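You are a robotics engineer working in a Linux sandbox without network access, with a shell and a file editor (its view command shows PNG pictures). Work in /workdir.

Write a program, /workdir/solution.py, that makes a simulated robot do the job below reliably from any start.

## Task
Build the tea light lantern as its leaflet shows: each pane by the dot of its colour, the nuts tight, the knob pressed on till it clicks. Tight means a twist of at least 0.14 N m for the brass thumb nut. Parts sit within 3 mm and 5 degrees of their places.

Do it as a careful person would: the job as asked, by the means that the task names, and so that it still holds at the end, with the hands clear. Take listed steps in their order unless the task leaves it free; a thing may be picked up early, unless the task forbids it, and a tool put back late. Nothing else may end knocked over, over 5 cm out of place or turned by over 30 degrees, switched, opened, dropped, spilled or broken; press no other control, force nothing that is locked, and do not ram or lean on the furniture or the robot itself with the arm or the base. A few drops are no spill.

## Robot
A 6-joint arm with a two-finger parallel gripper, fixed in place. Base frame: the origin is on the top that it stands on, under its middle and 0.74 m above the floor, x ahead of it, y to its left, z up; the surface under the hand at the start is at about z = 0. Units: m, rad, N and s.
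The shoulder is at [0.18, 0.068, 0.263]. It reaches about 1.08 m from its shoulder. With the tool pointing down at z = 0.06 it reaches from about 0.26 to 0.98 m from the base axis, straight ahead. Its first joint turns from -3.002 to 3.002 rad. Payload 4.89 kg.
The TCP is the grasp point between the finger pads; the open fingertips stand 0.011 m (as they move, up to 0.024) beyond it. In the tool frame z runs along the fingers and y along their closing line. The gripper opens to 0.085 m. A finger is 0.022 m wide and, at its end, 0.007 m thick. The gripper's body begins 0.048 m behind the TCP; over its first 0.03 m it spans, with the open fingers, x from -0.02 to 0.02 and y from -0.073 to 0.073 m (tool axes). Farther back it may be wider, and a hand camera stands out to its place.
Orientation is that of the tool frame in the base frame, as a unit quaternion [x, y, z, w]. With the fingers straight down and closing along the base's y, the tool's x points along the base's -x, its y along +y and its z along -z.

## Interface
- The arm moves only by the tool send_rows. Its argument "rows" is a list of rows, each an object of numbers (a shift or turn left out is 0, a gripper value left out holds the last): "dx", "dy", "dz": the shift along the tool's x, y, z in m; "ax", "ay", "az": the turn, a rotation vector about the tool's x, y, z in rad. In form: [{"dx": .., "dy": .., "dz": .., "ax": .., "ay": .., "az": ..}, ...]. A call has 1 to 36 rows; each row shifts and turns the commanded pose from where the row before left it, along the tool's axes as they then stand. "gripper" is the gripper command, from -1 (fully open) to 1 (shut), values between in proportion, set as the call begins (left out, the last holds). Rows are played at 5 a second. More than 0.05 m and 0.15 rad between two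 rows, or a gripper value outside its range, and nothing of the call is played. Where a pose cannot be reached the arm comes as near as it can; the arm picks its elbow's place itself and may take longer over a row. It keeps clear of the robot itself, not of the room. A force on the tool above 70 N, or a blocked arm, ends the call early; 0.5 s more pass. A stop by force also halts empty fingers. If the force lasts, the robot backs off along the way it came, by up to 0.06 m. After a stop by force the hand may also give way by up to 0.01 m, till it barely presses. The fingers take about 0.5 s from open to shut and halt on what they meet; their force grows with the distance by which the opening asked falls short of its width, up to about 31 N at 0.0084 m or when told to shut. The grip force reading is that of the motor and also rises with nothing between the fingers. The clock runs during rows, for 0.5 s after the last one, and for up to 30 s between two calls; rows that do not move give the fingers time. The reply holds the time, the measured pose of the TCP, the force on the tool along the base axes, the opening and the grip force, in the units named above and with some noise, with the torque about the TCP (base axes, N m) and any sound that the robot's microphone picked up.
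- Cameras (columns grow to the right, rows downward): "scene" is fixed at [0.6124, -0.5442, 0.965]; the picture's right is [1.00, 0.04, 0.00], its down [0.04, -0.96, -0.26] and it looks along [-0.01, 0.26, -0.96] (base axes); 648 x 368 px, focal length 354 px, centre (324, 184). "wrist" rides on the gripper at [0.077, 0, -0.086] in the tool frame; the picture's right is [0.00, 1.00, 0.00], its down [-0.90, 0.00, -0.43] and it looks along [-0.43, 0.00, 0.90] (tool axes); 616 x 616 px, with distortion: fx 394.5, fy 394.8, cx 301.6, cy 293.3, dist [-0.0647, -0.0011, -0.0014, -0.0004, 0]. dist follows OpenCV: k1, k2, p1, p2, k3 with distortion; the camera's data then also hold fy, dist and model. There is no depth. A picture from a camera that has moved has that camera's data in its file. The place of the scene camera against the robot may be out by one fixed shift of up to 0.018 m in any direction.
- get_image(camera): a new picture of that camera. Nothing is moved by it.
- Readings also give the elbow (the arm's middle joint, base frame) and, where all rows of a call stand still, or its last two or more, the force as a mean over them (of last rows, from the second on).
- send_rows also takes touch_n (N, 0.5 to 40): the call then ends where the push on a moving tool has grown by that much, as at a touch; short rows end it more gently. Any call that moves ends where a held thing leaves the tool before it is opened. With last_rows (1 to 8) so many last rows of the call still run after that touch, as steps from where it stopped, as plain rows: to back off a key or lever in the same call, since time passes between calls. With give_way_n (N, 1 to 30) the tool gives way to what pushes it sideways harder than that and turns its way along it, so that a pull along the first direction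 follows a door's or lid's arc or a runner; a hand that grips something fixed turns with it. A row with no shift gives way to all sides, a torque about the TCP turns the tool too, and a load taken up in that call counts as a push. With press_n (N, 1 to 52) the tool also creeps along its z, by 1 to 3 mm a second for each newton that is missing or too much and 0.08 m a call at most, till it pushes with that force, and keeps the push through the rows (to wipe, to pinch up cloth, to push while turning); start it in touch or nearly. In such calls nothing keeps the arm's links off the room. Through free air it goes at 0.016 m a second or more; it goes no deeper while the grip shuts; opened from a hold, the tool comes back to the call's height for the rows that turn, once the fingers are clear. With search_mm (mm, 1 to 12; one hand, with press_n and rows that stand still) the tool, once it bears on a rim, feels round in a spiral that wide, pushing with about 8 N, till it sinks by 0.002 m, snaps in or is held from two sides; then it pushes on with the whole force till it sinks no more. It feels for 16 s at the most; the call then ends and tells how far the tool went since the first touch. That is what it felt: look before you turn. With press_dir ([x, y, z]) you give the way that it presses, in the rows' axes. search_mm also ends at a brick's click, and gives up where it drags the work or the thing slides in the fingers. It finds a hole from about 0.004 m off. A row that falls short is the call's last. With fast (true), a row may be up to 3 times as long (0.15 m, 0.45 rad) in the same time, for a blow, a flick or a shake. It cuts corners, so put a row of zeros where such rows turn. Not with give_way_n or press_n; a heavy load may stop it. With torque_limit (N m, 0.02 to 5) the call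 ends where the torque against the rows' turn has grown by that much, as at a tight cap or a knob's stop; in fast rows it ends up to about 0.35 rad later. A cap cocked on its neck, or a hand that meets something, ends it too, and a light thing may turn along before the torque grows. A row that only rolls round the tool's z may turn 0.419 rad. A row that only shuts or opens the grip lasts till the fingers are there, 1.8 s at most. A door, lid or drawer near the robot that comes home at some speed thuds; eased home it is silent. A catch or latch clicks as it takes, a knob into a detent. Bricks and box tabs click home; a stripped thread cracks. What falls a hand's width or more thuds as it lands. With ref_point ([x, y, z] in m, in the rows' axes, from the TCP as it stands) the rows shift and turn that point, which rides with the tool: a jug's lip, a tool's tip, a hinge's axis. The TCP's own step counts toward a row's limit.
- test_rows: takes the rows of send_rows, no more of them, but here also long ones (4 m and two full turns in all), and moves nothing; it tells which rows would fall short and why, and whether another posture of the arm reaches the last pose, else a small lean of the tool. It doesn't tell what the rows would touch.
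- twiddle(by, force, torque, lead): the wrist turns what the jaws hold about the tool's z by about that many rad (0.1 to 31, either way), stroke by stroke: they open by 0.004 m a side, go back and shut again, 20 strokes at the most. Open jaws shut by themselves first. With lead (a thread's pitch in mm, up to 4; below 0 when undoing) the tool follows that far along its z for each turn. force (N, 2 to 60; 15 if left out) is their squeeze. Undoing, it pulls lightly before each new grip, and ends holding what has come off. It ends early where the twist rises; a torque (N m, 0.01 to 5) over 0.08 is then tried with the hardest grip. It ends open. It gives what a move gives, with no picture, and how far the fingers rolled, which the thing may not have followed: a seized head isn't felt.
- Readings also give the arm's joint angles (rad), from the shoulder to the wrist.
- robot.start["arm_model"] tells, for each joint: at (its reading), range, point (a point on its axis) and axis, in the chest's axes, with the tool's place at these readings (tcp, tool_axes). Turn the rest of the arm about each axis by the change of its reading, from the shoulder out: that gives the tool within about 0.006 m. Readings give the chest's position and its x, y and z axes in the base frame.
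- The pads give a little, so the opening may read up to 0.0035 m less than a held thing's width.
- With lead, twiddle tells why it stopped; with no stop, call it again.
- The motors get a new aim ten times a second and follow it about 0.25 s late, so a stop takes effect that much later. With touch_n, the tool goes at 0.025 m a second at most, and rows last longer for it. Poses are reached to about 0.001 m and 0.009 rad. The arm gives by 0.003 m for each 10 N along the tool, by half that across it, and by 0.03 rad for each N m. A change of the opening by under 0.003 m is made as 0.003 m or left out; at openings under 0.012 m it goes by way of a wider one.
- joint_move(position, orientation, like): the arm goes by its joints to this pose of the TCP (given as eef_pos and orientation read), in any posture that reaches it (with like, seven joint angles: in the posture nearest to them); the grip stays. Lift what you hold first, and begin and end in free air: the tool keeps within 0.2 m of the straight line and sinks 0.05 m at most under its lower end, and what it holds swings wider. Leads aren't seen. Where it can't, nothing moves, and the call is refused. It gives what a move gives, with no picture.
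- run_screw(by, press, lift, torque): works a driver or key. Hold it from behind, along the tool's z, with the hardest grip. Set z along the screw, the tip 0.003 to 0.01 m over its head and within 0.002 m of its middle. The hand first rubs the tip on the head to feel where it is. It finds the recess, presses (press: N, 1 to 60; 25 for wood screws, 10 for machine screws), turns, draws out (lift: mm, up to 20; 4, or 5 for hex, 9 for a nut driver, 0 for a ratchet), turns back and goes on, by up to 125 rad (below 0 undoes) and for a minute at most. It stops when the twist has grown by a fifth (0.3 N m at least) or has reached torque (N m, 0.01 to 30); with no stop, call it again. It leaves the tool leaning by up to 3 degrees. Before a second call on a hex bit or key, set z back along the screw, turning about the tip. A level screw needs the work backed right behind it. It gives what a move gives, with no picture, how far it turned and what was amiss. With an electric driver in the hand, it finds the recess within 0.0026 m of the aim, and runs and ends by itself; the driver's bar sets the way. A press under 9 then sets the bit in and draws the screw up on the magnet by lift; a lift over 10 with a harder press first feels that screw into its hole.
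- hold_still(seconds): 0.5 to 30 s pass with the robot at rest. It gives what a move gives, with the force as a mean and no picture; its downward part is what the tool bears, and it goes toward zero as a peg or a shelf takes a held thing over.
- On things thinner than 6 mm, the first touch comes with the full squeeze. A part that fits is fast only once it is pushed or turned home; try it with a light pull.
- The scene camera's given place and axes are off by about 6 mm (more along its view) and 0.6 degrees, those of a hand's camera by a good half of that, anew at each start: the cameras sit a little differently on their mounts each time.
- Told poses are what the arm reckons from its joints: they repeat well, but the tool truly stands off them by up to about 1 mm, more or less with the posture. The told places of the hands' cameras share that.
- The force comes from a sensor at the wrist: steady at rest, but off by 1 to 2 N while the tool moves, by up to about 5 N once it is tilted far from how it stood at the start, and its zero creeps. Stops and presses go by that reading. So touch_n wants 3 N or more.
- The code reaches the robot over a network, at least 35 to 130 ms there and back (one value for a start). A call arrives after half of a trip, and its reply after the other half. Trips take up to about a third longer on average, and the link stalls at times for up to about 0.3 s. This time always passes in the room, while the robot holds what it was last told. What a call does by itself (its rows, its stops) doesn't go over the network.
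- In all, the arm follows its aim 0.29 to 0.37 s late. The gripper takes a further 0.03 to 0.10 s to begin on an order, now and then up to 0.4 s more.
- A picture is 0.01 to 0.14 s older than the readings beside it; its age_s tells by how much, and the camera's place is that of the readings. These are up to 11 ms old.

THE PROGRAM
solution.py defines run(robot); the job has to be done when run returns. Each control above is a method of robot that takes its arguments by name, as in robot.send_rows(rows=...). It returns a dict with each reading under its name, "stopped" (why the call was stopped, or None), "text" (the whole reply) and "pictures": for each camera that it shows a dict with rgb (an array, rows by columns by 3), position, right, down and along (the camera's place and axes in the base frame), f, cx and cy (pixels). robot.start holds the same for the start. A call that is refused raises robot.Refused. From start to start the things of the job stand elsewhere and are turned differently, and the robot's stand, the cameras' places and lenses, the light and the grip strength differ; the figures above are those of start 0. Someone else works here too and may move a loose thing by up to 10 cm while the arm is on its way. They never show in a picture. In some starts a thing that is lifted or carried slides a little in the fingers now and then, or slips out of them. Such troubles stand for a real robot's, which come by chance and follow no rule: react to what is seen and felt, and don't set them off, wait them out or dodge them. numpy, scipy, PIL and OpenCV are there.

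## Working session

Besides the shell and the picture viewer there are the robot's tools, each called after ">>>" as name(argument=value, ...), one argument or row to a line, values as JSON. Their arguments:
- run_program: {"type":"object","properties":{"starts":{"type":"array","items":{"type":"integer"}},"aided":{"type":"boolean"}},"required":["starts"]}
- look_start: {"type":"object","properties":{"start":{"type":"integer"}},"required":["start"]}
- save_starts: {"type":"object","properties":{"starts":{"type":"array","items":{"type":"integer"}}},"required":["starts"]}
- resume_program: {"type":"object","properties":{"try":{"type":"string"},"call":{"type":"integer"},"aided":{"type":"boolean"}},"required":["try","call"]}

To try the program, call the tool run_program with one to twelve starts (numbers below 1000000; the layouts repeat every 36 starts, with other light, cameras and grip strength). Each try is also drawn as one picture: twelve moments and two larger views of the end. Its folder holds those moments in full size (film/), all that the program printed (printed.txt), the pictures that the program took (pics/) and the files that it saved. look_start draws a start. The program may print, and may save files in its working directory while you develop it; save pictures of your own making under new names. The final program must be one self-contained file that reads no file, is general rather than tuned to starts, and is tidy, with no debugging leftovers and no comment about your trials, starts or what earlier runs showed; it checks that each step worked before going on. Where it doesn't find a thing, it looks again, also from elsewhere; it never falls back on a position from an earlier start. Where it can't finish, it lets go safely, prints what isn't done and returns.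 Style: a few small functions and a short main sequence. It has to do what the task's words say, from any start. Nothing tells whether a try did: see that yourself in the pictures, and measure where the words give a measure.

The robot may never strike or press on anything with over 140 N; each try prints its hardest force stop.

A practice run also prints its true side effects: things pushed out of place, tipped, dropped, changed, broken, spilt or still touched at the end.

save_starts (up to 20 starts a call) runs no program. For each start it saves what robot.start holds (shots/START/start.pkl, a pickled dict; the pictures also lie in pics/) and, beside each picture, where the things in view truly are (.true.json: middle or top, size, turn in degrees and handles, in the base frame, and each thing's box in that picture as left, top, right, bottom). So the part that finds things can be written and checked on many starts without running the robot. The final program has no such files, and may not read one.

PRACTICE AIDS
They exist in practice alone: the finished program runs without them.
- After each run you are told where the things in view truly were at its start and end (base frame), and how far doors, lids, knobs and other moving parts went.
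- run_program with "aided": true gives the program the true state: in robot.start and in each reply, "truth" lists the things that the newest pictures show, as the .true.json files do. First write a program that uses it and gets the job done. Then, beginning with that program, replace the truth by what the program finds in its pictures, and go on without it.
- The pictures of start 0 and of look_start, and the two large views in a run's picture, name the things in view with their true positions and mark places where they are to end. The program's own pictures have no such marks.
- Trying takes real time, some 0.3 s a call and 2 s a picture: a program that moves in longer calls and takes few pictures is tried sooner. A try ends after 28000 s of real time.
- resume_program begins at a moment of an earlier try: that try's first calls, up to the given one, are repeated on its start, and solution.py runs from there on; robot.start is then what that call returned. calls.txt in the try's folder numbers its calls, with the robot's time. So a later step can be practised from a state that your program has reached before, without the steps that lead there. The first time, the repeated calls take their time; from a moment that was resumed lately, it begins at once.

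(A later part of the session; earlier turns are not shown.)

View /workdir/v/a.png

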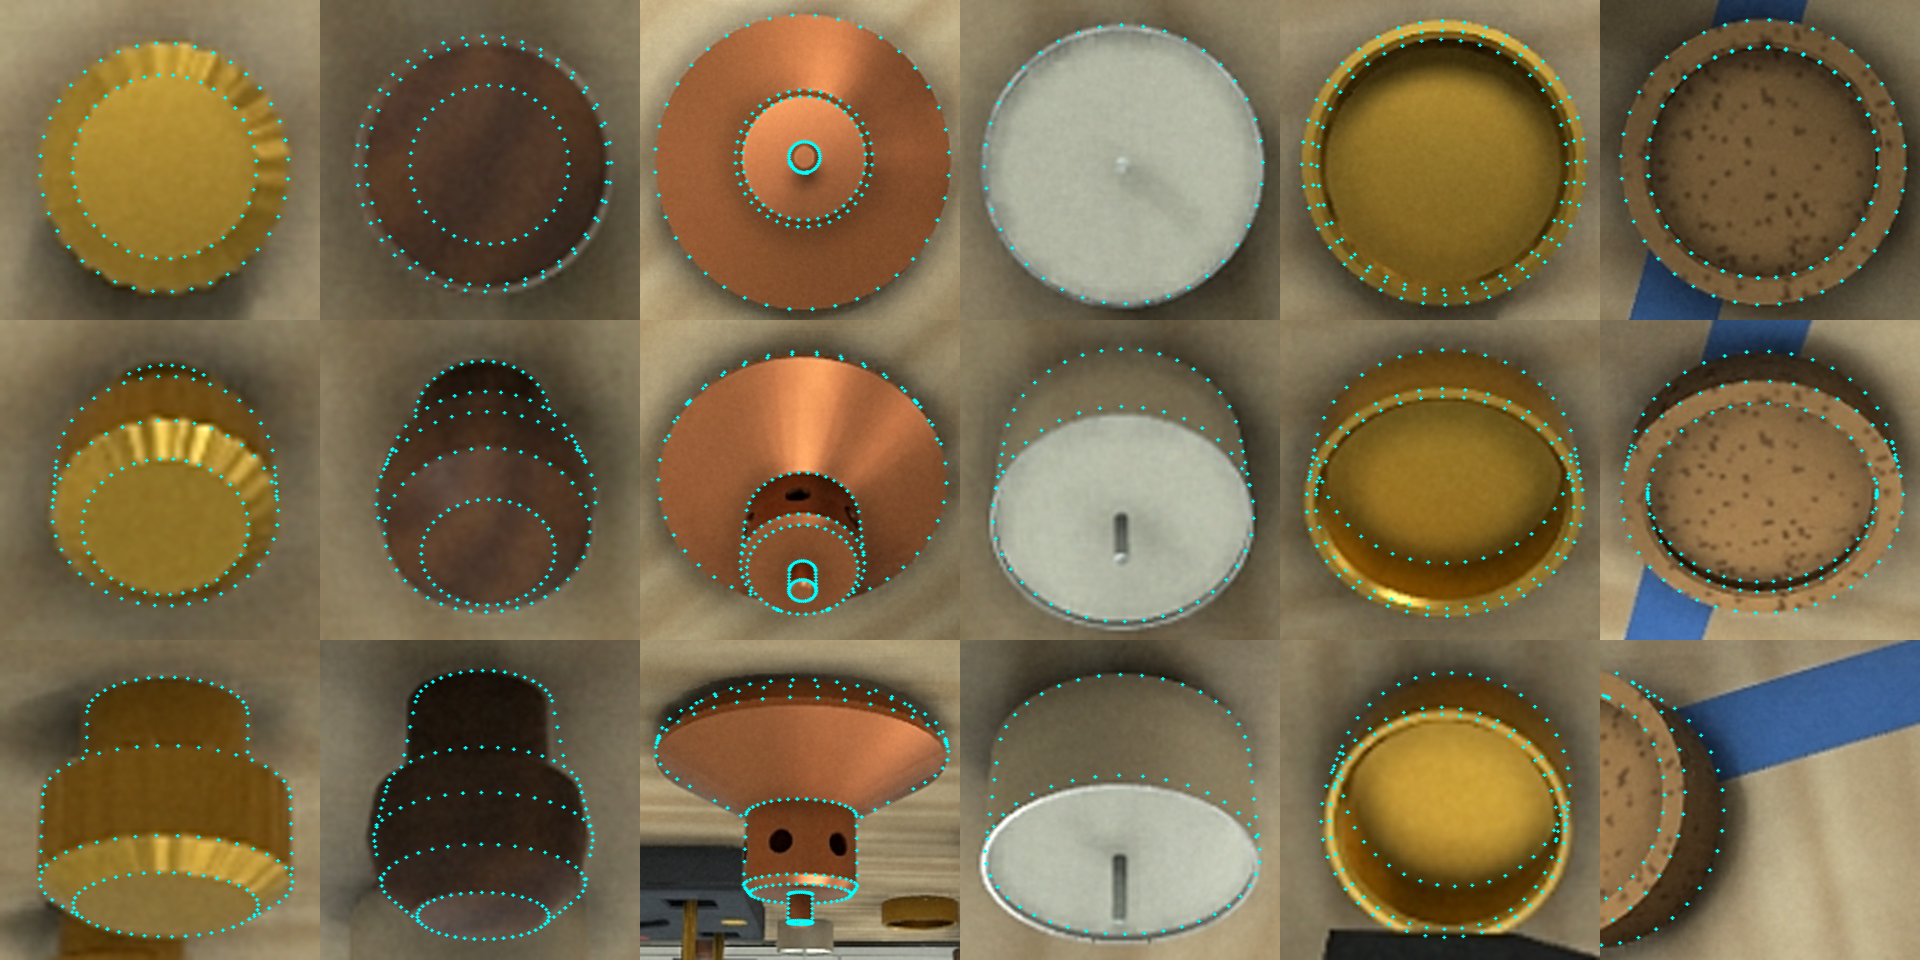

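View /workdir/v/b.png

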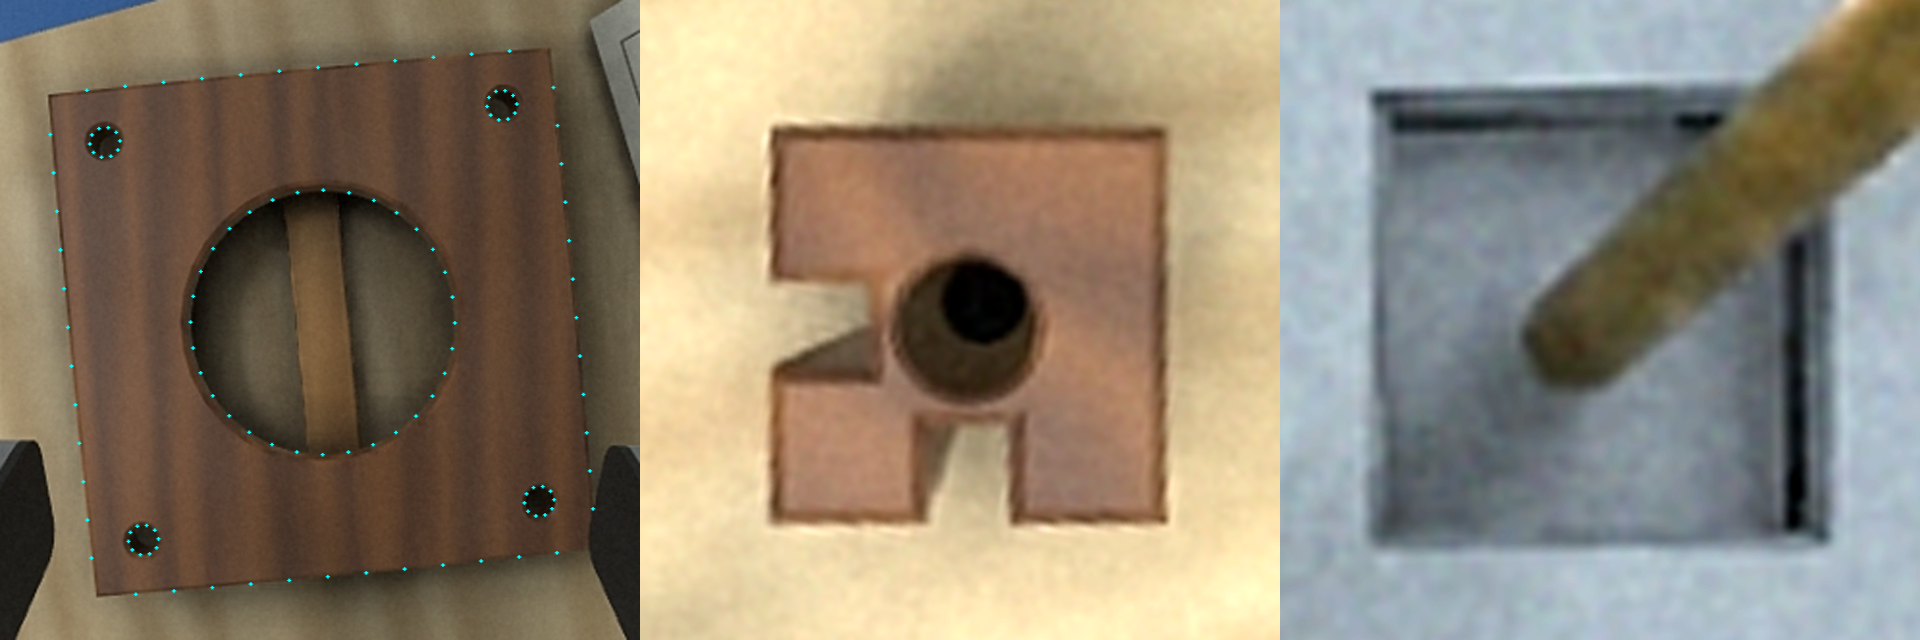

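```bash
cd /workdir && mkdir -p src && cat > src/a_geometry.py <<'E'
"""Builds the tea light lantern of the leaflet with the wrist camera and the sense of touch.

Lengths are in millimetres, angles in radians and poses are 4 x 4 matrices in the base frame.
"""
import itertools

import cv2
import numpy as np
from numpy.linalg import inv, norm
from scipy.optimize import least_squares
from scipy.spatial.transform import Rotation

PI = np.pi
DEG = PI / 180
UP = np.array([0.0, 0.0, 1.0])


class Trouble(Exception):
    """A step did not work out."""


# ---------------------------------------------------------------- poses

def pose(shift=(0, 0, 0), turn=(0, 0, 0)):
    matrix = np.eye(4)
    matrix[:3, :3] = cv2.Rodrigues(np.array(turn, float))[0]
    matrix[:3, 3] = shift
    return matrix


def flat(x=0.0, y=0.0, z=0.0, yaw=0.0):
    return pose((x, y, z), (0, 0, yaw))


def pointing(point, yaw, lean=0.0):
    """Tool pose with the fingers down, leant towards the heading; the camera trails behind."""
    return flat(*point, yaw) @ pose(turn=(0, PI - lean, 0))


def raised(matrix, height):
    return flat(z=height) @ matrix


def apply(matrix, points):
    return np.asarray(points, float) @ matrix[:3, :3].T + matrix[:3, 3]


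def turn_of(matrix):
    return Rotation.from_matrix(matrix[:3, :3]).as_rotvec()


def yaw_of(matrix):
    return np.arctan2(matrix[1, 0], matrix[0, 0])


def tilt_of(matrix):
    return np.arccos(np.clip(matrix[2, 2], -1, 1))


def wrap(angle):
    return (angle + PI) % (2 * PI) - PI


def unit(vectors):
    return vectors / (norm(vectors, axis=-1, keepdims=True) + 1e-12)


def heading(yaw):
    return np.array([np.cos(yaw), np.sin(yaw), 0.0])


def swing(start, end):
    """The shortest turn that takes one direction into another."""
    axis = np.cross(start, end)
    return unit(axis) * np.arctan2(norm(axis), start @ end)


E
cat > src/c_arm.py <<'E'
# ---------------------------------------------------------------- arm

FIRST_AXIS, SHOULDER_Z, WRIST_SIDE, WRIST_LINK, WRIST_TO_TCP, STRETCH = 60, 263, 134, 100, 242, 812
ROLL_LIMIT = 3.0
FULL_GAP = 85


def posture(tool):
    """The first joint, the last joint and the reach to spare at a tool pose."""
    x, y, z = tool[:3, 3] - WRIST_TO_TCP * tool[:3, 2] - (FIRST_AXIS, 0, SHOULDER_Z)
    first = np.arctan2(y, x) - np.arcsin(min(1, WRIST_SIDE / np.hypot(x, y)))
    side = heading(first + PI / 2)
    link = unit(np.cross(tool[:3, 2], side))
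    roll = np.arctan2(np.cross(link, -tool[:3, 0]) @ tool[:3, 2], link @ -tool[:3, 0])
    return first, roll, STRETCH - norm((x, y, z) - WRIST_SIDE * side - WRIST_LINK * link)


def reachable(tool):
    _, roll, spare = posture(tool)
    return abs(roll) < ROLL_LIMIT and spare > 0


def between(start, end, step, turn_step):
    """Poses along a straight line, rolling the way round that the last joint allows."""
    lean = swing(start[:3, 2], end[:3, 2])
    roll = yaw_of(inv(pose(turn=lean) @ start) @ end)
    (first0, roll0, _), (first1, roll1, _) = posture(start), posture(end)
    roll += 2 * PI * round((roll1 - roll0 - wrap(first1 - first0) - roll) / (2 * PI))
    shift = end[:3, 3] - start[:3, 3]
    count = int(max(1, np.ceil(norm(shift) / step), np.ceil(np.hypot(norm(lean), roll) / turn_step)))
    poses = []
    for part in np.arange(1, count + 1) / count:
        poses.append(pose(turn=lean * part) @ start @ flat(yaw=roll * part))
        poses[-1][:3, 3] = start[:3, 3] + shift * part
    return poses


class Arm:
    """Moves the tool and keeps the latest readings."""

    def __init__(self, robot):
        self.robot = robot
        self.read(robot.start)
        self.aim = self.pose

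    def read(self, reply):
        self.reply = reply
        self.pose = pose(np.array(reply["eef_pos"]) * 1000, Rotation.from_quat(reply["orientation"]).as_rotvec())
        self.gap = reply["finger_gap"] * 1000
        self.force = np.array(reply.get("mean force", reply["ft_force"]))
        return reply

    def rows(self, goals, step, turn_step):
        rows, last = [], self.aim
        for goal in goals:
            for target in between(last, goal, step, turn_step):
                change = inv(last) @ target
                values = np.r_[change[:3, 3] / 1000, turn_of(change)]
                rows.append(dict(zip(("dx", "dy", "dz", "ax", "ay", "az"), values.tolist())))
                last = target
        return rows

    def can_pass(self, *goals):
        return "would fall short" not in self.robot.test_rows(rows=self.rows(goals, 150, 0.7)[:36])

    def move(self, *goals, step=40, turn_step=0.14, **options):
        """Goes through the goals in straight lines; tells whether it got to the last one."""
        rows = self.rows(goals, step, turn_step)
        for first in range(0, len(rows), 36):
            reply = self.read(self.robot.send_rows(rows=rows[first:first + 36], **options))
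            if reply["stopped"] or "out of reach" in reply["text"]:
                self.aim = self.pose
                return False
        self.aim = goals[-1]
        return True

    def settle(self):
        """Takes out what the tool stands off its aim by more than the drive's own grain."""
        goal = self.aim
        for _ in range(3):
            shift = self.pose[:3, 3] - goal[:3, 3]
            turn = turn_of(self.pose @ inv(goal))
            shift, turn = shift * (abs(shift) > 0.65), turn * (abs(turn) > 0.006)
            if not shift.any() and not turn.any():
                break
            self.aim = pose(turn=turn) @ goal
            self.aim[:3, 3] = goal[:3, 3] + shift
            if not self.move(goal):
                break

    def grip(self, gap):
        command = float(np.clip(1 - 2 * gap / FULL_GAP, -1, 1))
        self.read(self.robot.send_rows(rows=[{"dz": 0.0}], gripper=command))


E
cat src/a_geometry.py src/c_arm.py > solution.py; cat >> solution.py <<'E'
def run(robot):
    import time
    a=Arm(robot); t0=time.time()
    b=np.array([t['centre'] for t in robot.start['truth'] if 'slate' in t['name']][0])*1000
    az=np.arctan2(b[1],b[0]); rb=np.hypot(b[0],b[1]); b[2]=20
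    P=robot.start['pictures']['scene']; aim=P['position']-P['along']*P['position'][2]/P['along'][2]
    az0=np.arctan2(aim[1],aim[0]); p=a.pose[:3,3]; az1=np.arctan2(p[1],p[0])
    def shot(tag):
        rep=robot.get_image(camera='wrist'); print(tag,a.reply['t'],np.round(a.pose[:3,3]-a.aim[:3,3],1),np.round(posture(a.pose),3),a.reply['joint angles'][::6],round(time.time()-t0,1))
    a.move(raised(a.pose,380-p[2]),*[pointing(heading(z)*480+UP*380,z) for z in np.linspace(az1,az0,4)[1:]]); shot('first')
    for yaw,lean,d in [(0,-15,190),(-75,15,170),(-160,-15,170),(60,15,170),(130,-15,170)]:
        T=pointing(b,az+yaw*DEG,lean*DEG); al=T[:3,:3]@[-0.43,0,0.903]
        T[:3,3]=b-al*(d+110)-T[:3,:3]@[76,0,-87]
        a.move(T); shot('cal')
    for r,l in [(rb+50,-150),(rb/2+190,-150),(340,-150),(340,150),(rb/2+190,150),(rb+50,150)]:
        print(a.move(pointing(heading(az)*r+heading(az+PI/2)*l+UP*340,az))); shot('survey')
E
```

```text
(no output)
```

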